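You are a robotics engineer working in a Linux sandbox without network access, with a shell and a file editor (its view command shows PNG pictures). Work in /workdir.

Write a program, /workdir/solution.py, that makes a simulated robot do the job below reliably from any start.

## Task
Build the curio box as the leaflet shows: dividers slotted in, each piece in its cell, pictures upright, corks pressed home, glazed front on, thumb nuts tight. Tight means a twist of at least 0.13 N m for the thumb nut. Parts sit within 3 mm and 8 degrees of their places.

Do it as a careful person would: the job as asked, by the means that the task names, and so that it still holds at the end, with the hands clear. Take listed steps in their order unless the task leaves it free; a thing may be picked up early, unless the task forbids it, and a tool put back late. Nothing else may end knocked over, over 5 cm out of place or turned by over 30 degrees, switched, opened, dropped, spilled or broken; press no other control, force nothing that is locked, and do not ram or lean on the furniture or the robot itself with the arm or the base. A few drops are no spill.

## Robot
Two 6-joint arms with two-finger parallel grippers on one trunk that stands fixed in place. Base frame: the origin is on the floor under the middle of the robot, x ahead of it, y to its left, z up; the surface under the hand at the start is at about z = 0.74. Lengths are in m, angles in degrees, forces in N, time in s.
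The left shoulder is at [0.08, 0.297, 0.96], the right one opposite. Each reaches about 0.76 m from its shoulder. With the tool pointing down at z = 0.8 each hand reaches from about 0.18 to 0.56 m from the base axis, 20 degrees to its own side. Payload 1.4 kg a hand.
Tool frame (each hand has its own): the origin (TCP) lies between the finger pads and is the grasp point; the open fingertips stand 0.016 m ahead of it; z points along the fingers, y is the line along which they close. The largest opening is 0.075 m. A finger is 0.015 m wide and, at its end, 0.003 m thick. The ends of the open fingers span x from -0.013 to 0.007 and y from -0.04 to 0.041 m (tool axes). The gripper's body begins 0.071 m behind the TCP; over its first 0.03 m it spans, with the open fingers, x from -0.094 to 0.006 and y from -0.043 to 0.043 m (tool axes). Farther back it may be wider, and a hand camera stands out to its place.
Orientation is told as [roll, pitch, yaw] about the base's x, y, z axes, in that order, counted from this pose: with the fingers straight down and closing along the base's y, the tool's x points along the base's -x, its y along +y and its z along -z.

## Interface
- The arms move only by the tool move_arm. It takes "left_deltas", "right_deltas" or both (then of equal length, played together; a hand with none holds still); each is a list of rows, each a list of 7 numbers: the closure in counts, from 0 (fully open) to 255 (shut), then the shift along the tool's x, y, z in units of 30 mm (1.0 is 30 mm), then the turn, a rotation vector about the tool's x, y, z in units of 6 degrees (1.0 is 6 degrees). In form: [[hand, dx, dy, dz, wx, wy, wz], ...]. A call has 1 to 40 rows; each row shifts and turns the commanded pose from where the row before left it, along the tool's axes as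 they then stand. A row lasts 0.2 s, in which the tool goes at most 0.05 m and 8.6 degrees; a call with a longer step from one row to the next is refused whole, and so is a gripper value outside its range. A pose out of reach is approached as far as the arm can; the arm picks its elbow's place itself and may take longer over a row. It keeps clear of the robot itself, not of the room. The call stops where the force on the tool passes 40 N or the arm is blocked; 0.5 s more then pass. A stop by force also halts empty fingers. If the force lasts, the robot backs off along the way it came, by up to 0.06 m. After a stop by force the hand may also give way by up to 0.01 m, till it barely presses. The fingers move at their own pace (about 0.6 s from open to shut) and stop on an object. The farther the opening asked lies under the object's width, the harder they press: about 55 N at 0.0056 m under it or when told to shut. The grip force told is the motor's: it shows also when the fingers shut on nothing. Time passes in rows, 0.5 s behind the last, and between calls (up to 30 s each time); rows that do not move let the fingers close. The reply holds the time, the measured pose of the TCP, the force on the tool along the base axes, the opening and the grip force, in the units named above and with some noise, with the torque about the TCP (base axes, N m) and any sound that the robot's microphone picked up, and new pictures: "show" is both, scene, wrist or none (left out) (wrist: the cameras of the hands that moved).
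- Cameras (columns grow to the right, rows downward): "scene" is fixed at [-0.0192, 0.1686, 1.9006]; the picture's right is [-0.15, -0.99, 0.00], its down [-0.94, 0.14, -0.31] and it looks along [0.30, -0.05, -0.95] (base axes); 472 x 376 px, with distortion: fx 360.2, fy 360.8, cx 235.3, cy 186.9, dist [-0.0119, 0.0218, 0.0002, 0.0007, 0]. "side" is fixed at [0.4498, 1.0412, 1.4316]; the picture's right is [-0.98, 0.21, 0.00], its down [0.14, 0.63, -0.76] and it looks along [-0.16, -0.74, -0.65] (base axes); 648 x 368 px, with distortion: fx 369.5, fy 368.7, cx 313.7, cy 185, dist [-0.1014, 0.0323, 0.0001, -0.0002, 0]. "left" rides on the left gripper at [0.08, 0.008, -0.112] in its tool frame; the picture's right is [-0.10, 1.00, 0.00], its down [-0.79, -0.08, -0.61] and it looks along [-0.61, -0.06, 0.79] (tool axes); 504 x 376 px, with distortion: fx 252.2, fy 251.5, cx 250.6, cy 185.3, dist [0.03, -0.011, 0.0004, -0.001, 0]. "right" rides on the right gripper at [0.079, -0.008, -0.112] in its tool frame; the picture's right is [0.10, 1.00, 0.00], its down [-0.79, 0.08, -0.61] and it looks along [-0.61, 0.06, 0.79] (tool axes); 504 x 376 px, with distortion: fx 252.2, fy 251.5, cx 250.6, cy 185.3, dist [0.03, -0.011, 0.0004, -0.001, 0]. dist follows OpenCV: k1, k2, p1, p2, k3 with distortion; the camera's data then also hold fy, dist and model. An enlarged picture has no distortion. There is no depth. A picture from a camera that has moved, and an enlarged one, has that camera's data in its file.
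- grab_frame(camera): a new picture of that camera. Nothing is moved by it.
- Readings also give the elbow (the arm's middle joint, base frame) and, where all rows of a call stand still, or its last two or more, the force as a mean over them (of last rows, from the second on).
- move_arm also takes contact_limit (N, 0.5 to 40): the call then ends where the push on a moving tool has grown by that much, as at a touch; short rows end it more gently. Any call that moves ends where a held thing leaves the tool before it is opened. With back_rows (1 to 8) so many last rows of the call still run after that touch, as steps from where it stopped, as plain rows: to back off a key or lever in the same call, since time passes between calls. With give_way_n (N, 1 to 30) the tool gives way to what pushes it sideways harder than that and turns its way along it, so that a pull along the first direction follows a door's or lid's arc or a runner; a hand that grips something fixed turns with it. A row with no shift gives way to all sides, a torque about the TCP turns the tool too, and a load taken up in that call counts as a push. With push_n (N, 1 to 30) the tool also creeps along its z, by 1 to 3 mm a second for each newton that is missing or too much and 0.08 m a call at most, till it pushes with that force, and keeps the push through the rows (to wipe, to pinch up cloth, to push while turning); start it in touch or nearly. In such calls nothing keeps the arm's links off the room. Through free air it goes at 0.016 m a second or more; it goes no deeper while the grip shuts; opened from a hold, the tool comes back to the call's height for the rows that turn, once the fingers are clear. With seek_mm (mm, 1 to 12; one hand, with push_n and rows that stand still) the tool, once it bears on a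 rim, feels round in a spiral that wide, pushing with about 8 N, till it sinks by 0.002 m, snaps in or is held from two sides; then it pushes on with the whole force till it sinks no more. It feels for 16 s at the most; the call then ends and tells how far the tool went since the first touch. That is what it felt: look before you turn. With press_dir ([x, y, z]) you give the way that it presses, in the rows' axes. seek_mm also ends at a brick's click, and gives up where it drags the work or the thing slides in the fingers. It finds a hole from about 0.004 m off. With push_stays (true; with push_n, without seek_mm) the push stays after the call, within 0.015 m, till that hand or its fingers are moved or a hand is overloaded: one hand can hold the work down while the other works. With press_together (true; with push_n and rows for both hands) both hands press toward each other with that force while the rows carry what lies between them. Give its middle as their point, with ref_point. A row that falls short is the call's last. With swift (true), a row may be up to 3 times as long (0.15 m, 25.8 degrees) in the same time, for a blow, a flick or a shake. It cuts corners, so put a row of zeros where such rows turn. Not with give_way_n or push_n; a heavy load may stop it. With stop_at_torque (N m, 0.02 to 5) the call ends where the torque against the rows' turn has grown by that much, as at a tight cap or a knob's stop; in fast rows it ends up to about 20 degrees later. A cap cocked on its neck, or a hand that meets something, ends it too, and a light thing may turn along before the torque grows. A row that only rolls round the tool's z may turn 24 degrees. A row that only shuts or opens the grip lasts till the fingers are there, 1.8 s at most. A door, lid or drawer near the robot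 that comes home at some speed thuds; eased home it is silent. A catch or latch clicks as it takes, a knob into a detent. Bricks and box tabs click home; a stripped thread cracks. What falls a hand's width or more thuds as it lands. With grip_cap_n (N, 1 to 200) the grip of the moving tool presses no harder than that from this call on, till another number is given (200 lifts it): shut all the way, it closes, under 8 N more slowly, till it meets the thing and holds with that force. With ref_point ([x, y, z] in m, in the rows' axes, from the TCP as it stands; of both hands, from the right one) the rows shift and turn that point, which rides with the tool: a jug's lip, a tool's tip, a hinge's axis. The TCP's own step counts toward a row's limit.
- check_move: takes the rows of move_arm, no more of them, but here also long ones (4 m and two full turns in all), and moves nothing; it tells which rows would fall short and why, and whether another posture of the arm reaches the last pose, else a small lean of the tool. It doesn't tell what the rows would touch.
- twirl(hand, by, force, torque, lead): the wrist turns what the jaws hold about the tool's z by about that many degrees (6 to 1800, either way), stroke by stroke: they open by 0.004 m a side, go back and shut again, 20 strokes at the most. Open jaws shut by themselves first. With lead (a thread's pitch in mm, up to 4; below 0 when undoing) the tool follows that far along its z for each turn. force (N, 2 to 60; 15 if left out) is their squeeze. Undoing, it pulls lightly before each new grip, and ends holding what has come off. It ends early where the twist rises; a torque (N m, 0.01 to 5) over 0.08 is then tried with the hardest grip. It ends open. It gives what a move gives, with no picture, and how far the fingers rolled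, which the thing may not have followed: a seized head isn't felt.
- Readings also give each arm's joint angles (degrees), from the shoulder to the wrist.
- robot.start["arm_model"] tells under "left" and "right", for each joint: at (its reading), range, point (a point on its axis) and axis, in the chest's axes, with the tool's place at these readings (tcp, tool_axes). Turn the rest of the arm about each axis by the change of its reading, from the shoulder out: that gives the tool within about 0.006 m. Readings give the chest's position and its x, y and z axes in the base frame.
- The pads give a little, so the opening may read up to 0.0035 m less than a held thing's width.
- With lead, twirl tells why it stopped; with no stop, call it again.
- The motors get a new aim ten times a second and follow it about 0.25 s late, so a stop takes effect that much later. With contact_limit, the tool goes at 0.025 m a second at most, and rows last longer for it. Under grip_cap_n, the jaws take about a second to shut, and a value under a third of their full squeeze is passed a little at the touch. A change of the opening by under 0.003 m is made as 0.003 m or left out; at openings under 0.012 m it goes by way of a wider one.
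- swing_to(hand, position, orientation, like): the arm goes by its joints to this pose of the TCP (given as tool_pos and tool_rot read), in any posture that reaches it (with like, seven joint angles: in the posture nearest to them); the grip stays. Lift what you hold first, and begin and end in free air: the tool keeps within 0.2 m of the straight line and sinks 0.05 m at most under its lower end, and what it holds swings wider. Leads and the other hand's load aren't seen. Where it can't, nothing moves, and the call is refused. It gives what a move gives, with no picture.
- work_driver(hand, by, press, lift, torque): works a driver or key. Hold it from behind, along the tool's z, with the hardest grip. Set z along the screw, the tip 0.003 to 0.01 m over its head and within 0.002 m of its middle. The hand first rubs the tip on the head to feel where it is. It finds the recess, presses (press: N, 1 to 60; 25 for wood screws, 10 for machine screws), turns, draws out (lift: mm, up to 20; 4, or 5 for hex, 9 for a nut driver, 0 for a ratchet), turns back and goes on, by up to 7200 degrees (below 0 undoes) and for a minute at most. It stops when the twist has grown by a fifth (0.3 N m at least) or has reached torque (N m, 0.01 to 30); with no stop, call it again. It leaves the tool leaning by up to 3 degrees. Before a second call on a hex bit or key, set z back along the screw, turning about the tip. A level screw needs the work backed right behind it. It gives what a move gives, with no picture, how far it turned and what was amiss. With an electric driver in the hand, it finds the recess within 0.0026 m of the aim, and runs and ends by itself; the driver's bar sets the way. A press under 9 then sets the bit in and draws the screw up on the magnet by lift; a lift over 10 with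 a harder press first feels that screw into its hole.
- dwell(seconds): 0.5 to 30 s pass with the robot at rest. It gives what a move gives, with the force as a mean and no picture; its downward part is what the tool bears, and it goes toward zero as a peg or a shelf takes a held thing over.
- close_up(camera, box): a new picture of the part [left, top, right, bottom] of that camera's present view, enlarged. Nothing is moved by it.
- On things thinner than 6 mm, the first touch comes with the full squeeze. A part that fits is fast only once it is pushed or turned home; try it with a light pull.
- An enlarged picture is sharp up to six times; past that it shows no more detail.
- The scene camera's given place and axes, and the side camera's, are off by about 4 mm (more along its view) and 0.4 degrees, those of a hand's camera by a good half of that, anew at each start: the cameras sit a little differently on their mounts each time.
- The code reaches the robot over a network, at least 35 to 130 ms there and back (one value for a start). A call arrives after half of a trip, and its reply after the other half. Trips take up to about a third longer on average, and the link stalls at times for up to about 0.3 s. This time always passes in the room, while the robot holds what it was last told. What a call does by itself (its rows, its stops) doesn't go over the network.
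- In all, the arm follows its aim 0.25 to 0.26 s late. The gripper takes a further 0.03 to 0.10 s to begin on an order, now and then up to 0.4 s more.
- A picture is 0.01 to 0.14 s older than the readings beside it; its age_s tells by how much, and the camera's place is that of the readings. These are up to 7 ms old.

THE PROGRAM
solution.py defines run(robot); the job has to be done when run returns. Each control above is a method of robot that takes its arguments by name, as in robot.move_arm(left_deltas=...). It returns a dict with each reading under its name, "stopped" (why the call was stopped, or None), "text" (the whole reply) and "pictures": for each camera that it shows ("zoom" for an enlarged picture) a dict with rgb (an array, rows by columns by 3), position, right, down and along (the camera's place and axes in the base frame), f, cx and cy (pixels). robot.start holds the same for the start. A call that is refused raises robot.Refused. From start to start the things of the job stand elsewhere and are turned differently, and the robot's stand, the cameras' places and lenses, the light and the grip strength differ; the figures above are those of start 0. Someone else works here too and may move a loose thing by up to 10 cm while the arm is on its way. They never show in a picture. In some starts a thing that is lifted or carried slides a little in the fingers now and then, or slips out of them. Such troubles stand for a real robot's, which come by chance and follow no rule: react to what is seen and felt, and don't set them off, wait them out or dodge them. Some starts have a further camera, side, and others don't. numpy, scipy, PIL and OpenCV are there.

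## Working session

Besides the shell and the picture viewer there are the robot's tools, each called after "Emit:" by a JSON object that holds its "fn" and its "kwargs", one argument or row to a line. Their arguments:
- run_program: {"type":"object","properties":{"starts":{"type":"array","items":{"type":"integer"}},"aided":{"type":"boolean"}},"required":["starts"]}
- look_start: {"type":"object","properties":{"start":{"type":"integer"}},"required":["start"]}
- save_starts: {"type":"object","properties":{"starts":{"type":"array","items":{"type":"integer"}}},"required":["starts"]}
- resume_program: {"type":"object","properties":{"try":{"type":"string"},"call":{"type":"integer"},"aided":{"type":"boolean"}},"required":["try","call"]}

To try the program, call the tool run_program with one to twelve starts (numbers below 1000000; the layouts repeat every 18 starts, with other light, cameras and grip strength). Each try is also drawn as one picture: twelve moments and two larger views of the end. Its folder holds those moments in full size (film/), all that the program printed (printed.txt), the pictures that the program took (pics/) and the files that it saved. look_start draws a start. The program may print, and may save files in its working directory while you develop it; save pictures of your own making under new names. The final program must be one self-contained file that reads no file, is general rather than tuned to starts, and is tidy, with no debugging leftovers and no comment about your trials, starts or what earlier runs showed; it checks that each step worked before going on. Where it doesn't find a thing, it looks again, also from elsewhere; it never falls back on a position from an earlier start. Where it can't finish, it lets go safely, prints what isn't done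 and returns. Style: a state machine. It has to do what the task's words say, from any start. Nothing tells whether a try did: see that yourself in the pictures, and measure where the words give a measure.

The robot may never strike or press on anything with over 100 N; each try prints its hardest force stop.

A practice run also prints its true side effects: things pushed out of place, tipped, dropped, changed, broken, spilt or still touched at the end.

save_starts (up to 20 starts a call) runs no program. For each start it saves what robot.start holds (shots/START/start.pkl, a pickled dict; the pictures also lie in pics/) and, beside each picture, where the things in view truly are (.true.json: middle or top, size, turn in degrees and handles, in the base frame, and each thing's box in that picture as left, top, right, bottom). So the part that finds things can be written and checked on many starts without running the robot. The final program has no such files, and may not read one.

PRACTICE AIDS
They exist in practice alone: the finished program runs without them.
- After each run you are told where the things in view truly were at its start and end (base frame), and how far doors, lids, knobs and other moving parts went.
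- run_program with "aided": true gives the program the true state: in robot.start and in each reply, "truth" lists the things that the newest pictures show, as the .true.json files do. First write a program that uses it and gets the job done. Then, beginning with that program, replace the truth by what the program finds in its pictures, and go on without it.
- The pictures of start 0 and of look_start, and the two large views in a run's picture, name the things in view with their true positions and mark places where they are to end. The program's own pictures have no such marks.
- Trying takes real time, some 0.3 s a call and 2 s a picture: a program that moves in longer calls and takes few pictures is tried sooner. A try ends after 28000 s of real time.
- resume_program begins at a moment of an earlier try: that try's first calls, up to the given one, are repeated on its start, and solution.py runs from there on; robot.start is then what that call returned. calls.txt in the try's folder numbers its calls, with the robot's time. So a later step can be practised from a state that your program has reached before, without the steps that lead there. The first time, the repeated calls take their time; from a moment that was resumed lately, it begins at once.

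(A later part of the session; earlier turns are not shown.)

```bash
cd /workdir; cat src/p1*.py src/p3*.py
```

```text
"""Builds the curio box: dividers, jars, corks, reels, picture blocks, glazed front, thumb nuts.

The hand cameras are fitted to a model of the case, which gives the arms' true poses. Each part is
found, gripped, measured in the fingers, brought over its place, felt in and checked. The job runs
as a state machine (class Job). Lengths are in metres and angles in radians unless named otherwise.
"""
import functools
import itertools
from typing import NamedTuple

import cv2
import numpy as np
from scipy.optimize import linear_sum_assignment
from scipy.spatial import ConvexHull, cKDTree
from scipy.spatial.transform import Rotation

cv2.setNumThreads(1)

MM = 1e-3
DEG = np.pi / 180
TABLE_Z = 0.74
UP = np.array([0.0, 0.0, 1.0])


class Trouble(Exception):
    """A step can't go on as planned."""


# ---------------------------------------------------------------------------------------------
# Poses (4 x 4 matrices)

def rot(vector):
    return cv2.Rodrigues(np.asarray(vector, float))[0]


def rotvec(R):
    return Rotation.from_matrix(R).as_rotvec()


def rot_x(a):
    return np.array([[1, 0, 0], [0, np.cos(a), -np.sin(a)], [0, np.sin(a), np.cos(a)]])


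def rot_y(a):
    return np.array([[np.cos(a), 0, np.sin(a)], [0, 1, 0], [-np.sin(a), 0, np.cos(a)]])


def rot_z(a):
    return np.array([[np.cos(a), -np.sin(a), 0], [np.sin(a), np.cos(a), 0], [0, 0, 1]])


def frame(R=None, p=(0, 0, 0)):
    T = np.eye(4)
    T[:3, 3] = p
    if R is not None:
        T[:3, :3] = R
    return T


def at(x=0.0, y=0.0, z=0.0, yaw=0.0):
    return frame(rot_z(yaw), (x, y, z))


def on_table(x, y, yaw=0.0):
    return at(x, y, TABLE_Z, yaw)


def inv(T):
    return frame(T[:3, :3].T, -T[:3, :3].T @ T[:3, 3])


def apply(T, points):
    return np.asarray(points, float) @ T[:3, :3].T + T[:3, 3]


def shifted(T, offset):
    return frame(T[:3, :3], T[:3, 3] + offset)


def raised(T, height):
    return shifted(T, UP * height)


def twist(six):
    return frame(rot(six[3:]), six[:3])


def untwist(T):
    return np.r_[T[:3, 3], rotvec(T[:3, :3])]


def blend(A, B, share):
    turn = rot(rotvec(A[:3, :3].T @ B[:3, :3]) * share)
    return frame(A[:3, :3] @ turn, A[:3, 3] + (B[:3, 3] - A[:3, 3]) * share)


def yaw_of(T):
    return np.arctan2(T[1, 0] - T[0, 1], T[0, 0] + T[1, 1])


def tilt_of(T):
    return np.arccos(np.clip(T[2, 2], -1, 1))


def levelled(T):
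    return on_table(*T[:2, 3], yaw_of(T))


def wrap(angle, period=2 * np.pi):
    return (angle + period / 2) % period - period / 2


def norm(v):
    return np.linalg.norm(v, axis=-1)


def unit(v):
    return v / np.maximum(norm(v), 1e-12)[..., None]


def gap_xy(A, B):
    return norm(A[:2, 3] - B[:2, 3])


# ---------------------------------------------------------------------------------------------
# Arm kinematics. Joints: azimuth, shoulder, elbow, wrist pitch, wrist yaw, roll.

SIDES = ("left", "right")
SHOULDER = {"left": np.array([0.06, 0.3, 0.96]), "right": np.array([0.06, -0.3, 0.96])}
LINKS = np.array([[0.02, 0, 0], [0, 0, 0.264], [0.245, 0, 0.06], [0.074, 0, 0]])
WRIST_TO_TCP = np.array([0.044, 0, 0.1663])
FLANGE = np.array([[0.0, 0, 1], [0, 1, 0], [-1, 0, 0]])
DOWN = np.diag([-1.0, 1, -1])
JOINT_LOW = np.array([-140, -88, 14, -88, -88, -118]) * DEG
JOINT_HIGH = np.array([140, 118, 175, 88, 88, 118]) * DEG


def pointing(yaw, lean, bank=0.0):
    """Tool axes: fingers down, leant toward the heading `yaw`, banked along the closing line."""
    return rot_z(yaw) @ rot_x(bank) @ rot_y(-lean) @ DOWN


def forward(side, q):
    """The TCP's pose and the places of the joints."""
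    R = rot_z(q[0])
    places = [SHOULDER[side]]
    for link, pitch in zip(LINKS, (0, q[1], q[2] - np.pi / 2, q[3])):
        R = R @ rot_y(pitch)
        places.append(places[-1] + R @ link)
    R = R @ rot_z(-q[4]) @ rot_x(q[5]) @ FLANGE
    return frame(R, places[-1] + R @ WRIST_TO_TCP), np.array(places)


def inverse(side, T):
    """Joint angles for a TCP pose; beyond the reach, the elbow's angle falls under its limit."""
    wrist = apply(T, -WRIST_TO_TCP) - SHOULDER[side]
    azimuth = np.arctan2(wrist[1], wrist[0])
    M = rot_z(-azimuth) @ T[:3, :3] @ FLANGE.T
    swing, pitch = -np.arcsin(np.clip(M[1, 0], -1, 1)), np.arctan2(-M[2, 0], M[0, 0])
    rest = (rot_y(pitch) @ rot_z(-swing)).T @ M
    out = np.hypot(wrist[0], wrist[1]) - LINKS[0, 0] - LINKS[3, 0] * np.cos(pitch)
    high = wrist[2] + LINKS[3, 0] * np.sin(pitch)
    upper, fore, span = LINKS[1, 2], norm(LINKS[2]), np.hypot(out, high)
    inner = np.arccos(np.clip((upper**2 + span**2 - fore**2) / (2 * upper * span), -1, 1))
    bend = np.arccos(np.clip((span**2 - upper**2 - fore**2) / (2 * upper * fore), -1, 1))
    shoulder = np.pi / 2 - np.arctan2(high, out) - inner
    elbow = bend + np.arctan2(LINKS[2, 2], LINKS[2, 0]) - 5 * max(span - upper - fore, 0)
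    return np.array([azimuth, shoulder, elbow, pitch - shoulder - elbow + np.pi / 2, swing,
                     np.arctan2(rest[2, 1], rest[1, 1])])


def slack(q):
    """How far the nearest joint is from its limit (the elbow counts less, as it nears its end fast)."""
    room = np.minimum(q - JOINT_LOW, JOINT_HIGH - q)
    room[2] = (room[2] - 6 * DEG) * 0.5
    return room.min()


def gravity_torques(side, q):
    tool, places = forward(side, q)
    centres = np.vstack([(places[1:4] + places[2:5]) / 2, places[4], places[4] + 0.075 * tool[:3, 2]])
    weights = 9.81 * np.array([1.47, 0.98, 0.47, 0.4, 0.65])
    outward = rot_z(q[0])[:, 0]
    return np.array([weights[i:] @ ((centres[i:] - places[i + 1]) @ outward) for i in range(3)])


# ---------------------------------------------------------------------------------------------
# Models, in millimetres, each with its origin under its middle

MAT, DARK, SHADE, PAPER = (165, 178, 156), (74, 73, 75), (30, 29, 30), (205, 190, 160)
BRASS, FINGER = (205, 160, 60), (58, 58, 60)
PIGMENT = {"blue": (80, 118, 188), "red": (190, 84, 72), "green": (96, 158, 84)}
THREAD = {"red": (160, 45, 50), "black": (55, 52, 58)}
PAINT = {"watch": (197, 189, 182), "bee": (225, 191, 105), "fish": (235, 168, 108)}
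DRAWINGS = {
    "watch": "8858567577 5625246374 2222223243 2111112224 1124332115 2357774416 2456865505 "
             "4675458713 4688478713 4577667505 3466656217 5346330068 6643003798 5787778887",
    "bee": "4445689987 4555689986 5545578886 5544346665 5554015665 3334005433 3222003333 "
           "4443114676 4433015575 4433014565 4544444554 5555544444 5555544444 4555544444",
    "fish": "4434237654 3443023665 3343003554 3345435444 3345423444 3454422344 4675322343 "
            "5775322333 6665322333 8764323333 9853223343 9844213343 7644114344 6433223434"}
CELLS = {"blue jar": (-96, 32), "bee block": (-32, 32), "red reel": (32, 32), "green jar": (96, 32),
         "watch block": (-96, -32), "red jar": (-32, -32), "fish block": (32, -32), "black reel": (96, -32)}
STUDS = [(-131, -67), (131, 67), (131, -67), (-131, 67)]
FLOOR, SEAT_TOP, PEG_TOP, RIM, STUD_TOP = 6.0, 11.0, 28.0, 42.0, 55.5


def dim(colour, share=0.58):
    return tuple(share * np.array(colour))


def slab(x, y, z0, z1, top, side, middle=(0, 0), step=6 * MM):
    return Box((middle[0] - x / 2, middle[1] - y / 2, z0), (middle[0] + x / 2, middle[1] + y / 2, z1), top, side, step)


def fence(outer, inner, z0, z1, top, side, middle=(0, 0)):
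    bars = []
    for sign in (-1, 1):
        x, y = np.add(middle, sign * np.add(outer, inner) / 4)
        bars += [slab(outer[0], (outer[1] - inner[1]) / 2, z0, z1, top, side, (middle[0], y)),
                 slab((outer[0] - inner[0]) / 2, outer[1], z0, z1, top, side, (x, middle[1]))]
    return bars


def case_model():
    lining = FLOOR + 0.2
    solids = [slab(253, 125, 1, lining, PAPER, SHADE)] + fence((271, 143), (253, 125), 1, RIM, DARK, SHADE)
    solids += [Round(x, y, 2.43, RIM, STUD_TOP, BRASS, dim(BRASS, 0.9), count=8) for x, y in STUDS]
    for name, (x, y) in CELLS.items():
        variety, kind = name.split()
        if kind == "jar":
            solids += [Round(x, y, 17.95, lining, SEAT_TOP, PIGMENT[variety], dim(PIGMENT[variety]), bore=14.6)]
        elif kind == "reel":
            solids += [Round(x, y, 17.6, lining, lining + 0.3, THREAD[variety], THREAD[variety]),
                       Round(x, y, 3.42, lining, PEG_TOP - 1, (215, 175, 130), (130, 95, 60), count=8)]
        else:
            solids += fence((38.15, 48.15), (31.25, 41.25), lining, SEAT_TOP, (190, 145, 105), (50, 35, 20), (x, y))
    return solids


@functools.lru_cache(maxsize=None)
def finger_models(width_mm, colour=UNKNOWN, margin=0.0):
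    """Both fingers in the tool frame. A section gives z, the near and the far edge's x and the thickness."""
    sections = [(16.3, 5.5, -6, 0.5), (14.3, 7, -7.7, 2), (6, 7, -15.2, 3.6), (-4, 7, -22.4, 5.2), (-14, 7, -29, 7.4),
                (-26, 7, -36.2, 12.5), (-40, 7, -59, 18.3), (-56, 7, -80, 25), (-70, 7, -80, 25)]
    return [Hull([(x, sign * (width_mm / 2 + 0.5 + y), z + margin) for z, near, far, thick in pair
                  for x in (near + margin, far - margin) for y in (-margin, thick + margin)], colour, 2 * MM)
            for sign in (-1, 1) for pair in zip(sections, sections[1:])]


def jar_model(colour):
    return [Round(0, 0, 12, 1.8, 15, colour, dim(np.add(colour, MAT), 0.33), count=40)]


def reel_model(thread):
    pale = (232, 193, 148)
    return [Round(0, 0, 12.94, 26.9, 30, pale, dim(pale, 0.7), count=40), Round(0, 0, 3.96, 30, 30.02, SHADE, SHADE),
            Round(0, 0, 12.24, 3.1, 26.9, SHADE, dim(thread, 0.65), count=40),
            Round(0, 0, 12.94, 0, 3.1, pale, dim(pale, 0.7), count=40)]


def divider_model(length, slots, half, top, side):
    """A board with slots at these x through its lower (0) or upper (1) half."""
    ends = [-length / 2, *(x + d for x in slots for d in (-1.75, 1.75)), length / 2]
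    return ([Box((a, -1.5, 0), (b, 1.5, 35), top, side, 3 * MM) for a, b in zip(ends[::2], ends[1::2])]
            + [slab(3.5, 3, 17.5 * (1 - half), 17.5 * (2 - half), top, side, (x, 0), 20 * MM) for x in slots])


def block_hull(xs, ys, zs, step=12 * MM):
    return Hull(list(itertools.product(xs, ys, zs)), step=step)


PALM = block_hull((-97, 9), (-48, 48), (-101, -64))
WRIST = block_hull((-90, -10), (-35, 35), (-200, -101))
CAMERA = block_hull((68, 106), (-24, 24), (-142, -102), step=8 * MM)
CASE = case_model()
RACK = [slab(305, 96, 0, 14, (190, 155, 115), (135, 115, 82), step=5 * MM)]
LONG_DIVIDER = divider_model(258, (-64, 0, 64), 1, (100, 160, 148), (55, 108, 100))
SHORT_DIVIDER = divider_model(130, (0,), 0, (240, 225, 192), (165, 147, 118))
RACK_SLOTS = [(258, (0, 34)), (130, (-80, 0)), (130, (80, 0)), (130, (0, -34))]
FULL_RACK = RACK + [slab(length, 3, 5, 40, like[0].top, like[0].side, middle)
                    for (length, middle), like in zip(RACK_SLOTS, [LONG_DIVIDER] + 3 * [SHORT_DIVIDER])]
GLASS = [Round(0, 0, 14, 0, 0.9, PAPER, SHADE, foot=13.45, count=0), Round(0, 0, 14, 0.9, 15.95, PAPER, MAT, count=40),
         Round(0, 0, 10.8, 15.95, 18.45, PAPER, SHADE, foot=14, count=40),
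         Round(0, 0, 10.8, 18.45, 23, PAPER, MAT, count=40), Round(0, 0, 9.25, 23, 23.02, SHADE, SHADE, count=40)]
CORK = [Round(0, 0, 11.5, 6.4, 16, (218, 170, 113), (115, 90, 58), count=48), Round(0, 0, 9, 0, 6.4, SHADE, SHADE, count=0)]
NUT = [Round(0, 0, 9.9, 4, 13, BRASS, dim(BRASS, 0.6), count=48), Round(0, 0, 2.75, 13, 13.02, (60, 35, 10), SHADE),
       Round(0, 0, 6.3, 0, 4, SHADE, SHADE, count=0)]
FRONT = (fence((285, 157), (250, 123), 0, 6, DARK, dim(DARK, 0.8)) + [slab(14, 123, 0, 6, DARK, dim(DARK, 0.8))]
         + [Round(0, 0, 9.8, 15, 27, BRASS, dim(BRASS, 0.7), count=32), Round(0, 0, 5, 6, 15, BRASS, dim(BRASS), count=0)]
         + [Round(x, y, 3.05, 6, 6.05, (10, 10, 10), SHADE, count=12) for x, y in STUDS])
FRONT_PANE = [slab(285, 157, 0, 6, DARK, DARK), Round(0, 0, 10, 6, 27, BRASS, BRASS)]
PLATE = (on_table(0, 0), [block_hull((-120, 168), (-445, 445), (100, 123))])
TABLE = (on_table(0, 0), [Box((-500, -1500, -30), (1500, 1500, 0), MAT, MAT)])
LEAFLET = [Hull([(x, y, z) for y in (-210, 210) for x, z in ((0, 0), (152, 264), (160, 0), (155, 264))],
                (206, 198, 186), 8 * MM)]
```

```bash
cd /workdir; cat src/p2*.py
```

```text
# ---------------------------------------------------------------------------------------------
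# Solids, pictures and the fitting of models to edges

UNKNOWN = (np.nan,) * 3


class Box:
    """An upright box with the colours of its top and its sides; `step` spaces its edge points."""

    def __init__(self, low, high, top, side, step=6 * MM):
        self.low, self.high = np.minimum(low, high) * MM, np.maximum(low, high) * MM
        self.top, self.side, self.step = top, side, step
        self.outline = None

    def hit(self, origin, rays):
        a, b = (self.low - origin) / rays, (self.high - origin) / rays
        near = np.minimum(a, b)
        depth = near.max(1)
        return np.where((depth < np.maximum(a, b).min(1)) & (depth > 0), depth, np.inf), near.argmax(1) == 2

    def edges(self, eye):
        if self.outline is None:
            points, ways = [np.zeros((0, 3))], [np.zeros((0, 3))]
            for k in range(3):
                i, j = (k + 1) % 3, (k + 2) % 3
                count = int(round((self.high[k] - self.low[k]) / self.step))
                for a, b in itertools.product((self.low, self.high), repeat=2) if count > 1 else ():
                    line = np.empty((count, 3))
                    line[:, k] = self.low[k] + (self.high[k] - self.low[k]) * (np.arange(count) + 0.5) / count
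                    line[:, i], line[:, j] = a[i], b[j]
                    points.append(line)
                    ways.append(np.tile(np.eye(3)[k], (count, 1)))
            self.outline = np.vstack(points), np.vstack(ways)
        return self.outline

    def corners(self):
        return np.array(list(itertools.product(*zip(self.low, self.high))))


class Round:
    """An upright cylinder, tube (with `bore`) or cone (with `foot`, its lower radius)."""

    def __init__(self, x, y, radius, z0, z1, top, side, bore=0.0, foot=None, count=24):
        self.centre = np.array([x, y]) * MM
        self.radius, self.z0, self.z1, self.bore = radius * MM, z0 * MM, z1 * MM, bore * MM
        self.foot = self.radius if foot is None else foot * MM
        self.top, self.side, self.count = top, side, count

    def hit(self, origin, rays):
        e = origin[:2] - self.centre
        a, b, c = (rays[:, :2] ** 2).sum(1), rays[:, :2] @ e, e @ e
        depth, on_top = np.full(len(rays), np.inf), np.zeros(len(rays), bool)
        for z, radius in ((self.z1, self.radius), (self.z0, self.foot)):
            t = (z - origin[2]) / rays[:, 2]
            square = a * t * t + 2 * b * t + c
            depth = np.where((t > 0) & (square < radius**2) & (square >= self.bore**2), np.minimum(t, depth), depth)
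        cap = depth
        taper = (self.radius - self.foot) / (self.z1 - self.z0)
        walls = [(self.foot + taper * (origin[2] - self.z0), taper * rays[:, 2], -1)]
        for r, grow, sign in walls + [(self.bore, 0.0, 1)] * bool(self.bore):
            A, B = a - grow**2, b - r * grow
            root = B * B - A * (c - r * r)
            t = (sign * np.sqrt(np.abs(root)) - B) / A
            z = origin[2] + t * rays[:, 2]
            depth = np.where((root > 0) & (t > 0) & (z > self.z0) & (z < self.z1), np.minimum(t, depth), depth)
        return depth, depth == cap

    def edges(self, eye):
        angle = np.arange(self.count) * 2 * np.pi / max(self.count, 1)
        out = np.c_[np.cos(angle), np.sin(angle), 0 * angle]
        rims = [(self.radius, self.z1)] + [(self.bore, self.z1)] * bool(self.bore)
        if self.z1 - self.z0 > 0.8 * MM:
            rims += [(self.foot, self.z0)] + [(self.bore, self.z0)] * bool(self.bore)
        points = [out * r + [*self.centre, z] for r, z in rims]
        ways = [np.cross(UP, out)] * len(rims)
        if self.z1 - self.z0 > 7 * MM and self.count:
            e = eye[:2] - self.centre
            spread = np.arccos(min(1.0, self.radius / norm(e)))
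            share = (np.arange(8)[:, None] + 0.5) / 8
            for a in np.arctan2(e[1], e[0]) + np.array([spread, -spread]):
                low, high = (np.array([*(self.centre + r * np.array([np.cos(a), np.sin(a)])), z])
                             for r, z in ((self.foot, self.z0), (self.radius, self.z1)))
                points.append(low + share * (high - low))
                ways.append(np.tile(unit(high - low), (8, 1)))
        return np.vstack(points), np.vstack(ways)

    def corners(self):
        return np.array([[*(self.centre + r * np.array([np.cos(a), np.sin(a)])), z]
                         for r, z in ((self.foot, self.z0), (self.radius, self.z1))
                         for a in np.arange(16) * np.pi / 8])


class Hull:
    """A convex body with eight corners, in the order of a box's."""

    def __init__(self, corners, colour=UNKNOWN, step=3 * MM):
        self.points = np.array(corners, float) * MM
        planes = np.unique(ConvexHull(self.points).equations.round(6), axis=0)
        self.normals, self.offsets = planes[:, :3], planes[:, 3]
        self.top = self.side = colour
        self.step = step

    def hit(self, origin, rays):
        toward = rays @ self.normals.T
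        t = -(self.normals @ origin + self.offsets) / np.where(toward == 0, 1e-12, toward)
        enter, leave = np.where(toward < 0, t, 0).max(1), np.where(toward < 0, np.inf, t).min(1)
        return np.where((enter < leave) & (enter > 0), enter, np.inf), np.zeros(len(rays), bool)

    def edges(self, eye=None):
        points, ways = [], []
        for a, b in (self.points[[i, i | bit]] for i in range(8) for bit in (1, 2, 4) if not i & bit):
            count = int(norm(b - a) / self.step) + 1
            points.append(a + (b - a) * (np.arange(count)[:, None] + 0.5) / count)
            ways.append(np.tile(unit(b - a), (count, 1)))
        return np.vstack(points), np.vstack(ways)

    def corners(self):
        return self.points


class Posed:
    """A solid that is moved to another pose."""

    def __init__(self, pose, solid):
        self.pose, self.solid, self.top, self.side = pose, solid, solid.top, solid.side

    def hit(self, origin, rays):
        return self.solid.hit(apply(inv(self.pose), origin), rays @ self.pose[:3, :3])

    def edges(self, eye):
        points, ways = self.solid.edges(apply(inv(self.pose), eye))
        return apply(self.pose, points), ways @ self.pose[:3, :3].T

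    def corners(self):
        return apply(self.pose, self.solid.corners())


class Picture:
    """An undistorted picture with its camera's pose."""

    def __init__(self, data):
        self.rgb = data["rgb"]
        self.focal = np.array([data["f"], data.get("fy", data["f"])], float)
        self.centre = np.array([data["cx"], data["cy"]], float)
        u, _, v = np.linalg.svd(np.array([data["right"], data["down"], data["along"]], float).T)
        self.pose = self.told = frame(u @ v, data["position"])
        self.size = np.array(self.rgb.shape[1::-1])
        if data.get("dist") is not None:
            K = np.array([[self.focal[0], 0, self.centre[0]], [0, self.focal[1], self.centre[1]], [0, 0, 1]])
            self.rgb = cv2.undistort(self.rgb, K, np.array(data["dist"], float))
        self.smooth, self.grains = cv2.GaussianBlur(self.rgb.astype(np.float32), (0, 0), 0.7), {}

    def grain(self, blur):
        """The direction of the edges, as a field of doubled angles that is longer where they are clear."""
        if blur not in self.grains:
            dx, dy = (cv2.Sobel(self.smooth, -1, *order, scale=1 / 8) for order in ((1, 0), (0, 1)))
            xx, xy, yy = ((a * b).sum(-1) for a, b in ((dx, dx), (dx, dy), (dy, dy)))
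            field = np.dstack([xx - yy, 2 * xy]) / (xx + yy + 40)[..., None]
            self.grains[blur] = cv2.GaussianBlur(field, (0, 0), blur * 0.4)
        return self.grains[blur]

    def local(self, points):
        return (points - self.pose[:3, 3]) @ self.pose[:3, :3]

    def pixels(self, points):
        X = self.local(points)
        return X[..., :2] / np.maximum(X[..., 2:], 1e-3) * self.focal + self.centre

    def rays(self, pixels):
        flat = (pixels - self.centre) / self.focal
        return np.concatenate([flat, np.ones_like(flat[..., :1])], -1) @ self.pose[:3, :3].T

    def inside(self, pixels, border=4):
        return ((pixels > border) & (pixels < self.size - 1 - border)).all(-1)

    def sample(self, pixels, image=None):
        pixels = pixels.astype(np.float32)
        return cv2.remap(self.smooth if image is None else image, pixels[..., 0], pixels[..., 1],
                         cv2.INTER_LINEAR, borderMode=cv2.BORDER_REPLICATE)


def cast(bodies, origin, rays):
    """Colour, depth and body number that each ray meets first. A body is (pose, solids)."""
    depth, colour = np.full(len(rays), np.inf), np.full((len(rays), 3), np.nan)
    which = np.full(len(rays), -1)
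    with np.errstate(divide="ignore", invalid="ignore"):
        for number, (pose, solids) in enumerate(bodies):
            start, ways = apply(inv(pose), origin), rays @ pose[:3, :3]
            for solid in solids:
                t, on_top = solid.hit(start, ways)
                nearer = t < depth
                if nearer.any():
                    depth[nearer], which[nearer] = t[nearer], number
                    colour[nearer] = np.where(on_top[nearer, None], solid.top, solid.side)
    return colour, depth, which


class Edges:
    """The edge points of a model that a picture should show, each with the change of colour across it.

    A `blind` view takes any change of colour, for close views of parts whose shading is not known.
    """

    def __init__(self, picture, pose, solids, scenery, blind=False):
        eye = picture.pose[:3, 3]
        outlines = [solid.edges(apply(inv(pose), eye)) for solid in solids]
        points, ways = (np.vstack(part) for part in zip(*outlines))
        world = apply(pose, points)
        pixels, depth = picture.pixels(world), picture.local(world)[:, 2]
        along = unit(picture.pixels(world + 1e-4 * ways @ pose[:3, :3].T) - pixels)
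        index = np.flatnonzero((depth > 0.02) & picture.inside(pixels))
        normals, pixels = np.c_[-along[index, 1], along[index, 0]], pixels[index]
        probes = np.vstack([pixels + k * normals for k in (1.5, -1.5, 0.1, -0.1)])
        colour, seen, which = cast([(pose, solids)] + scenery, eye, picture.rays(probes))
        if blind:
            colour[(which != 0) & (seen > np.tile(depth[index], 4))] = -100
        colour, seen = colour.reshape(4, -1, 3), seen.reshape(4, -1)
        change = colour[0] - colour[1]
        keep = ((norm(change) > 45) & (seen[2:].min(0) > depth[index] - 1.5 * MM)
                & (norm(colour[:2] - colour[2:]).sum(0) < 1))
        self.picture, self.index, self.points, self.normals = picture, index[keep], points[index[keep]], normals[keep]
        self.blind, self.change = blind, unit(change[keep])
        self.contrast = np.full(keep.sum(), 40.0) if blind else norm(change[keep])

    def strength(self, gradient, pick=slice(None)):
        """How strongly colour gradients (..., point, 3) run the expected way."""
        if self.blind:
            return norm(gradient)
        return np.maximum((gradient * self.change[pick]).sum(-1), 0) ** 3 / ((gradient**2).sum(-1) + 1e-3)

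    def best_shift(self, pose, reach):
        """The shift in pixels, up to `reach`, that lays most points on fitting edges, and its score."""
        step = max(2.0, reach / 18)
        pick = slice(None, None, 1 + len(self.points) // 250)
        grid = np.array(list(itertools.product(np.arange(-reach, reach + 0.1, step), repeat=2)))
        grid = grid[norm(grid) <= reach]
        pixels, normals = self.picture.pixels(apply(pose, self.points[pick]))[None] + grid[:, None], self.normals[pick]
        if self.blind:
            doubled = np.c_[normals[:, 0] ** 2 - normals[:, 1] ** 2, 2 * normals.prod(1)]
            score = (self.picture.sample(pixels, self.picture.grain(step)) * doubled).sum(-1).mean(1)
        else:
            image = cv2.GaussianBlur(self.picture.smooth, (0, 0), step * 0.6)
            gradient = self.picture.sample(pixels + normals / 2, image) - self.picture.sample(pixels - normals / 2, image)
            score = np.tanh(self.strength(gradient, pick) * step**0.5 / (self.contrast[pick] * 0.12)).mean(1)
        score = score * (1 - 0.1 * (norm(grid) / reach) ** 2)
        return score.max(), grid[score.argmax()]

    def measure(self, pose, reach):
        """Finds each point's edge within `reach` pixels along its normal."""
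        pixels = self.picture.pixels(apply(pose, self.points))
        offsets = np.arange(-reach - 1, reach + 1.01, 0.5)
        line = pixels[None] + offsets[:, None, None] * self.normals
        aside, spread = self.normals[:, ::-1] * [1, -1], (-3, -1.5, 0, 1.5, 3) if self.blind else (-1, 0, 1)
        profile = sum(self.picture.sample(line + k * aside) for k in spread) / len(spread)
        power, offsets = self.strength(profile[2:] - profile[:-2]), offsets[1:-1]
        peaks = power[1:-1] * (power[1:-1] >= power[:-2]) * (power[1:-1] > power[2:])
        liking = np.minimum(peaks, 0.3 * self.contrast) * np.exp(-0.5 * (offsets[1:-1, None] / reach) ** 2)
        j, i = liking.argmax(0), np.arange(len(pixels))
        a, b, c = power[j, i], power[j + 1, i], power[j + 2, i]
        fine = np.clip(0.25 * (a - c) / np.minimum(a - 2 * b + c, -1e-6), -0.5, 0.5)
        self.found = pixels + (offsets[j + 1] + fine)[:, None] * self.normals
        self.weight = np.clip(peaks[j, i] / (0.15 * self.contrast), 0, 1) * (peaks[j, i] > (2.5 if self.blind else 4))

    def linearise(self, pose, axes):
        """Distances to the found edges, and their change with a twist in the frame `axes`."""
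        picture, world = self.picture, apply(pose, self.points)
        X, scaled = picture.local(world), self.normals * picture.focal
        slope = np.c_[scaled, -(scaled * X[:, :2]).sum(1) / X[:, 2]] / X[:, 2:]
        slope = slope @ picture.pose[:3, :3].T @ axes[:3, :3]
        miss = ((self.found - picture.pixels(world)) * self.normals).sum(1)
        return miss, np.c_[slope, np.cross(apply(inv(axes), world), slope)]


class Fit:
    """Fits a model's pose to pictures. `sigma` tells how far it may shift and turn in the frame `axes`.

    With `reach`, the first picture is searched that many pixels around the pose and its `variants`.
    """

    def __init__(self, pictures, pose, solids, scenery, sigma, axes=None, reach=0, rounds=(6, 4, 3, 2, 2),
                 blind=False, variants=()):
        self.pose, self.score, self.count, self.information = pose, 0.0, 0, np.zeros((6, 6))
        self.views, self.start = [], pose
        self.axes = axes = pose if axes is None else axes
        prior = np.diag(np.asarray(sigma, float) ** -2)
        moved = np.zeros(6)
        if reach:
            moved = self.first_guess(Edges(pictures[0], pose, solids, scenery, blind), prior, reach, variants)
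        for number, width in enumerate(rounds):
            self.pose = self.posed(moved)
            if number in (0, 2):
                views = (Edges(picture, self.pose, solids, scenery, blind) for picture in pictures)
                self.views = [view for view in views if len(view.points)]
                if sum(len(view.points) for view in self.views) < 10:
                    return
            for view in self.views:
                view.measure(self.pose, width)
            sure = np.concatenate([view.weight for view in self.views])
            for step in range(4):
                miss, slope = (np.concatenate(part) for part in
                               zip(*(view.linearise(self.pose, axes @ twist(moved)) for view in self.views)))
                weight = sure / (1 + (miss / (0.3 * width / (1 + 0.5 * step) + 0.2)) ** 2) ** 2
                self.information = slope.T @ (slope * weight[:, None])
                change = np.linalg.solve(self.information + prior, slope.T @ (weight * miss) - prior @ moved)
                moved = untwist(twist(moved) @ twist(change))
                self.pose = self.posed(moved)
        self.count = len(miss)
        self.score = np.mean((sure > 0.3) & (np.abs(miss) < 1.2))

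    def posed(self, moved):
        return self.axes @ twist(moved) @ inv(self.axes) @ self.start

    def first_guess(self, view, prior, reach, variants):
        if len(view.points) < 10:
            return np.zeros(6)
        (_, shift), pose = max(((view.best_shift(pose, reach), pose) for pose in (self.start, *variants)),
                               key=lambda option: option[0][0])
        view.found = view.picture.pixels(apply(pose, view.points)) + shift
        moved = untwist(inv(self.axes) @ pose @ inv(self.start) @ self.axes)
        for _ in range(3):
            miss, slope = view.linearise(self.posed(moved), self.axes @ twist(moved))
            change = np.linalg.solve(slope.T @ slope + prior, slope.T @ miss - prior @ moved)
            moved = untwist(twist(moved) @ twist(change))
        return moved
```

```bash
cd /workdir; cat src/p4*.py src/p5*.py
```

```text
# ---------------------------------------------------------------------------------------------
# Calibration and arm motion

NO_LOAD = np.zeros((0, 3))


class Calibration:
    """A Kalman filter for what the readings get wrong, and for the place of the case.

    Per arm it holds the joints' offsets and sag, the shift and tilt of the base and the camera's seat.
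    """
    PART = {"left": slice(0, 20), "right": slice(20, 40)}

    def __init__(self):
        mean = np.r_[np.zeros(6), np.array([0.03, 0.03, 0.45]) * DEG, np.zeros(11)]
        spread = np.r_[np.array([0.8, 0.6, 0.6, 3, 1.2, 3, 0.02, 0.05, 0.2]) * DEG, np.array([8, 4, 4]) * MM,
                       np.full(2, 0.7 * DEG), np.full(3, 2.2 * MM), np.full(3, 0.2 * DEG)]
        self.state = np.r_[mean, mean, 0, 0, 0]
        self.covariance = np.diag(np.r_[spread, spread, 0, 0, 0] ** 2)
        self.mounts = {}

    def own(self, side, state=None):
        return (self.state if state is None else state)[self.PART[side]]

    def base(self, side, state=None):
        return frame(None, SHOULDER[side]) @ twist(np.r_[self.own(side, state)[9:14], 0]) @ frame(None, -SHOULDER[side])

    def tool(self, side, q, state=None):
        own = self.own(side, state)
        angles = q + own[:6]
        angles[1:4] += own[6:9] * gravity_torques(side, q)
        return self.base(side, state) @ forward(side, angles)[0]

    def camera(self, side, q, state=None):
        return self.tool(side, q, state) @ self.mounts[side] @ twist(self.own(side, state)[14:])

    def case(self, state=None):
        return on_table(*(self.state if state is None else state)[40:])

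    def angles(self, side, pose):
        """The joint readings at which the tool truly has this pose."""
        own, q = self.own(side), inverse(side, inv(self.base(side)) @ pose)
        q[1:4] -= own[6:9] * gravity_torques(side, q)
        return q - own[:6]

    def loosen_case(self, shift, pose=None):
        if pose is not None:
            self.state[40:] = *pose[:2, 3], yaw_of(pose)
        self.covariance[40:, 40:] += np.diag([shift, shift, shift / 0.15]) ** 2

    def update(self, side, q, fit, body, noise):
        """Takes in the fit of a body whose pose `body(state)` gives; returns how surprising it was."""
        camera, axes, expected = self.camera(side, q), fit.axes, inv(body(self.state))

        def apparent(state):
            return untwist(inv(axes) @ camera @ inv(self.camera(side, q, state)) @ body(state) @ expected @ axes)

        seen = untwist(inv(axes) @ fit.pose @ expected @ axes)
        noise = np.linalg.inv(fit.information * 0.3 + 1e-3 * np.eye(6)) + np.diag(noise) ** 2
        used = np.r_[np.arange(40)[self.PART[side]], 40:43]
        state, H = self.state.copy(), np.zeros((6, 43))
        for _ in range(2):
            here = apparent(state)
            H[:, used] = np.array([apparent(state + 1e-5 * step) - here for step in np.eye(43)[used]]).T / 1e-5
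            spread = H @ self.covariance @ H.T + noise
            gain = self.covariance @ H.T @ np.linalg.inv(spread)
            miss = seen - here + H @ (state - self.state)
            state = self.state + gain @ miss
        self.state, self.covariance = state, self.covariance - gain @ spread @ gain.T
        return np.sqrt(miss @ np.linalg.solve(spread, miss) / 6)


class Arm:
    """One arm, moved and read in true poses. `load` holds points of what it carries, in the tool frame."""
    PLAY = np.array([0.8, 0.6, 0.6, 0.5, 0.8, 0.8]) * DEG
    STIFFNESS = np.array([80.0, 80, 80, 40, 10, 10])

    def __init__(self, robot, side, calibration):
        self.robot, self.side, self.calibration = robot, side, calibration
        self.closure, self.load = 0.0, NO_LOAD
        self.take(robot.start)
        self.command = self.reading
        calibration.mounts[side] = inv(self.reading) @ Picture(robot.start["pictures"][side]).pose

    def take(self, reply):
        roll, pitch, yaw = np.array(reply[self.side + "_tool_rot"]) * DEG
        self.reading = frame(rot_z(yaw) @ rot_y(pitch) @ rot_x(roll) @ DOWN, reply[self.side + "_tool_pos"])
        self.q = inverse(self.side, self.reading)
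        self.width = reply[self.side + "_width"]
        self.force = np.array(reply[self.side + "_ft_force"])
        self.torque = np.array(reply[self.side + "_wrist_torque"])
        self.reply = reply

    @property
    def pose(self):
        return self.calibration.tool(self.side, self.q)

    @property
    def camera(self):
        return self.calibration.camera(self.side, self.q)

    def angles(self, pose):
        return self.calibration.angles(self.side, pose)

    def as_read(self, pose):
        return forward(self.side, self.angles(pose))[0]

    def send(self, poses, pause=0, **options):
        """Commands these poses (as read), one a row."""
        steps = []
        for pose in poses:
            way, origin = untwist(inv(self.command) @ pose), self.command
            count = int(max(norm(way[:3]) / 0.049, norm(way[3:]) / (8.5 * DEG))) + 1
            for k in range(count):
                last, self.command = self.command, blend(origin, pose, (k + 1) / count)
                steps.append(untwist(inv(last) @ self.command))
        rows = [[float(v) for v in (self.closure, *step[:3] / 0.03, *step[3:] / (6 * DEG))]
                for step in steps + [np.zeros(6)] * pause]
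        for first in range(0, len(rows), 40):
            self.take(self.robot.move_arm(**{self.side + "_deltas": rows[first:first + 40]}, **options))
            if self.reply["stopped"]:
                self.command = self.reading
                raise Trouble(f"the {self.side} arm stopped: {self.reply['stopped']}")

    def line(self, *targets, step=40 * MM, turn=7 * DEG, **options):
        """Goes straight through these true poses."""
        poses, last = [], self.command
        for target in map(self.as_read, targets):
            way = untwist(inv(last) @ target)
            count = int(max(norm(way[:3]) / step, norm(way[3:]) / turn)) + 1
            poses += [blend(last, target, (k + 1) / count) for k in range(count)]
            last = target
        self.send(poses, **options)

    def swing(self, *waypoints, **options):
        """Goes by the joints through these joint readings."""
        poses, last = [], inverse(self.side, self.command)
        for q in waypoints:
            coarse = [forward(self.side, last + (q - last) * share)[0] for share in np.linspace(0, 1, 11)]
            ways = np.array([untwist(inv(a) @ b) for a, b in zip(coarse, coarse[1:])])
            count = int(10 * max(norm(ways[:, :3]).max() / 0.045, norm(ways[:, 3:]).max() / (8 * DEG))) + 1
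            poses += [forward(self.side, last + (q - last) * (k + 1) / count)[0] for k in range(count)]
            last = q
        self.send(poses, **options)

    def nudge(self, target, gain=1.0, **options):
        """Moves the command by what the tool lacks of this true pose."""
        lack = untwist(inv(self.reading) @ self.as_read(target)) * gain
        count = int(max(norm(lack[:3]) / 0.01, norm(lack[3:]) / (4 * DEG))) + 1
        self.send([self.command @ twist(lack * (k + 1) / count) for k in range(count)], **options)

    def settle(self, target, across=0.8 * MM, height=1.5 * MM, tries=5):
        for _ in range(tries):
            if gap_xy(self.pose, target) < across and abs(self.pose[2, 3] - target[2, 3]) < height:
                break
            self.nudge(target, 0.8)

    def biased(self, pose, bias):
        return forward(self.side, self.angles(pose) + bias)[0]

    def come_down(self, target, bias):
        """Backs off and comes down to the pose, with the joints' play taken up the same way each time."""
        high, middle, low = (self.angles(raised(target, height)) + bias for height in (0.01, 0.004, 0))
        way = np.sign(low - high)
        way[[0, 4, 5]] = 1
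        back = high - way * self.PLAY
        self.send([raised(self.command, 0.008)] + [forward(self.side, q)[0] for q in (back, back, high, high, middle, low)])

    def sink(self, depth, rows=3):
        self.send([raised(self.command, -depth * (k + 1) / rows) for k in range(rows)])

    def wiggle(self, radius, turns=2):
        """Circles about the command, wider where the arm is softer."""
        ring = [[radius * np.cos(a), (radius + 1.5 * MM) * np.sin(a), 0] for a in np.arange(6 * turns) * np.pi / 3]
        self.send([shifted(self.command, rot_z(self.q[0]) @ offset) for offset in ring] + [self.command])

    def leaning(self, q, point, force):
        """The command that makes a point of the tool, held up at these joint readings, bear with this force."""
        here = apply(forward(self.side, q)[0], point)
        slopes = np.array([apply(forward(self.side, q + 1e-5 * step)[0], point) - here for step in np.eye(6)]) / 1e-5
        return forward(self.side, q + slopes @ force / self.STIFFNESS)[0]

    def jaws(self, width, **options):
        self.closure = float(np.clip(255 * (1 - width / 0.075), 0, 255))
        self.send([], pause=1, **options)

    def hand(self, tool=None, margin=1.5):
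        """The hand as a body that hides things."""
        return self.pose if tool is None else tool, finger_models(round(self.width / MM), UNKNOWN, margin) + [PALM]

    def picture(self):
        picture = Picture(self.robot.grab_frame(camera=self.side)["pictures"][self.side])
        picture.pose = self.camera
        return picture


def enlarged(robot, camera, whole, low, high):
    """A part of a camera's view, with its pose carried over from the whole picture."""
    picture = Picture(robot.close_up(camera=camera, box=[int(round(v)) for v in (*low, *high)])["pictures"]["zoom"])
    picture.pose = whole.pose @ inv(whole.told) @ picture.told
    return picture


def close_up(robot, camera, whole, points):
    """An enlarged picture that holds these points."""
    pixels = np.clip(whole.pixels(points), 0, whole.size)
    half = whole.size / 2 * np.clip((np.ptp(pixels, axis=0) / whole.size).max(), 1 / 6, 1)
    middle = np.clip((pixels.min(0) + pixels.max(0)) / 2, half, whole.size - half)
    return enlarged(robot, camera, whole, middle - half, middle + half)


# ---------------------------------------------------------------------------------------------
# Free space

class Terrain:
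    """A height map of what stands on the table, widened by several margins."""
    MARGINS = (1, 2, 4, 7, 12)
    ORIGIN, SHAPE = np.array([0.0, -0.8]), (1000, 1700)

    def __init__(self, bodies, leaflet):
        heights = np.zeros(self.SHAPE, np.uint8)
        footprints = [apply(pose, solid.corners()) for pose, solids in bodies for solid in solids]
        footprints += [apply(leaflet, block_hull((x, 200), (-215, 215), (0, (x + 4) * 1.73)).corners())
                       for x in range(0, 150, 4)]
        for corners in sorted(footprints, key=lambda corners: corners[:, 2].max()):
            outline = cv2.convexHull(np.round((corners[:, :2] - self.ORIGIN)[:, ::-1] / MM * 8).astype(np.int32))
            cv2.fillConvexPoly(heights, outline, min((corners[:, 2].max() - TABLE_Z) / MM, 255), shift=3)
        heights[:165, 360:1240] = 123
        heights[int(leaflet[0, 3] / MM) + 190:] = 255
        self.maps = [cv2.dilate(heights, cv2.getStructuringElement(cv2.MORPH_ELLIPSE, (2 * m + 1, 2 * m + 1)))
                     for m in self.MARGINS]

    def clearance(self, points, least=0):
        """The widest margin, in mm, by which all points stay beside what is higher than they are."""
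        i, j = np.clip(np.round((points[:, :2] - self.ORIGIN) / MM), 0, np.subtract(self.SHAPE, 1)).astype(int).T
        height = np.minimum((points[:, 2] - TABLE_Z) / MM, 255)
        for margin, heights in list(zip(self.MARGINS, self.maps))[::-1]:
            if margin >= least and (height > heights[i, j]).all():
                return margin
        return 0


@functools.lru_cache(maxsize=None)
def hand_points(width_mm):
    """Points on the hand in the tool frame; those far from the fingertips stand out by a margin."""
    fingers = np.vstack([hull.edges()[0] for hull in finger_models(width_mm)])
    fingers[:, 0] *= np.where((fingers[:, 0] < 0) & (fingers[:, 2] < 0), 1.18, 1)
    points = [fingers[fingers[:, 2] > -30 * MM], fingers[::6]]
    points += [part for hull in (PALM, WRIST, CAMERA) for part in (hull.edges()[0], hull.corners())]
    return np.vstack(points)


def arm_points(side, q):
    """Points under the forearm and the wrist."""
    places = forward(side, q)[1]
    spine = np.vstack([np.linspace(places[2], places[3], 6), places[4]])
    return (spine[:, None] + 0.035 * np.array([[1, 0, -1], [-1, 0, -1], [0, 1, -1], [0, -1, -1]])).reshape(-1, 3)


def body_points(arm, q):
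    """Points on the hand, its load and the arm at these joint readings."""
    hand = np.vstack([hand_points(int(arm.width / MM))[::3], arm.load])
    return np.vstack([apply(arm.calibration.tool(arm.side, q), hand), arm_points(arm.side, q)])


def arm_body(arm):
    """The whole arm as a body that hides things."""
    places = forward(arm.side, arm.q)[1]
    cube = block_hull(*[(-45, 45)] * 3).corners()
    links = [Hull(np.vstack([a + cube, b + cube]) / MM) for a, b in zip(places[1:], places[2:])]
    return np.eye(4), links + [Posed(arm.pose, solid) for solid in arm.hand()[1] + [WRIST, CAMERA]]


def plan_swing(arm, goal, terrain, other):
    """Joint waypoints from where the arm is to `goal`, drawn back as far as it takes to pass freely."""
    others = cKDTree(body_points(other, other.q))

    def free(a, b):
        count = int(np.abs(b - a).max() / (3 * DEG)) + 2
        for k in range(1, count):
            q = a + (b - a) * k / count
            room = 15 * MM * min(1.0, np.abs(q - arm.q).max() / (12 * DEG), np.abs(q - goal).max() / (12 * DEG))
            world = body_points(arm, q)
            if others.query(world[::4], distance_upper_bound=0.04)[0].min() < 0.04:
                return False
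            if not terrain.clearance(world - UP * room, least=7 if room > 14 * MM else 1):
                return False
        return True

    def retreats(q):
        """Places to draw back to from these joint readings: straight up, or by the shoulder."""
        up = [inverse(arm.side, raised(forward(arm.side, q)[0], height)) for height in (0.04, 0.08, 0.13)]
        back = [np.clip(q + angle * DEG * np.array([0, -1, 0.45, 0.4, 0, 0]), JOINT_LOW + 0.1, JOINT_HIGH - 0.1)
                for angle in (12, 24, 40, 60)]
        return [q] + [via for via in up + back if slack(via) > 2 * DEG and free(q, via)]

    if free(arm.q, goal):
        return [goal]
    routes = [[arm.q, a, b, goal] for a, b in itertools.product(retreats(arm.q), retreats(goal))]
    for _, a, b, _ in sorted(routes, key=lambda route: np.abs(np.diff(route, axis=0)).max(1).sum()):
        if free(a, b):
            return [via for via in (a, b) if via is not arm.q and via is not goal] + [goal]
    return None


def looking_at(arm, point, axes, distance, row=-0.25):
    """The tool pose with these axes that shows the point over the fingertips."""
    mount = arm.calibration.mounts[arm.side]
    return frame(axes, point - axes @ apply(mount, np.array([0, row, 1]) * distance))


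def bearing(side, point):
    return np.arctan2(point[1] - SHOULDER[side][1], point[0] - SHOULDER[side][0])
```

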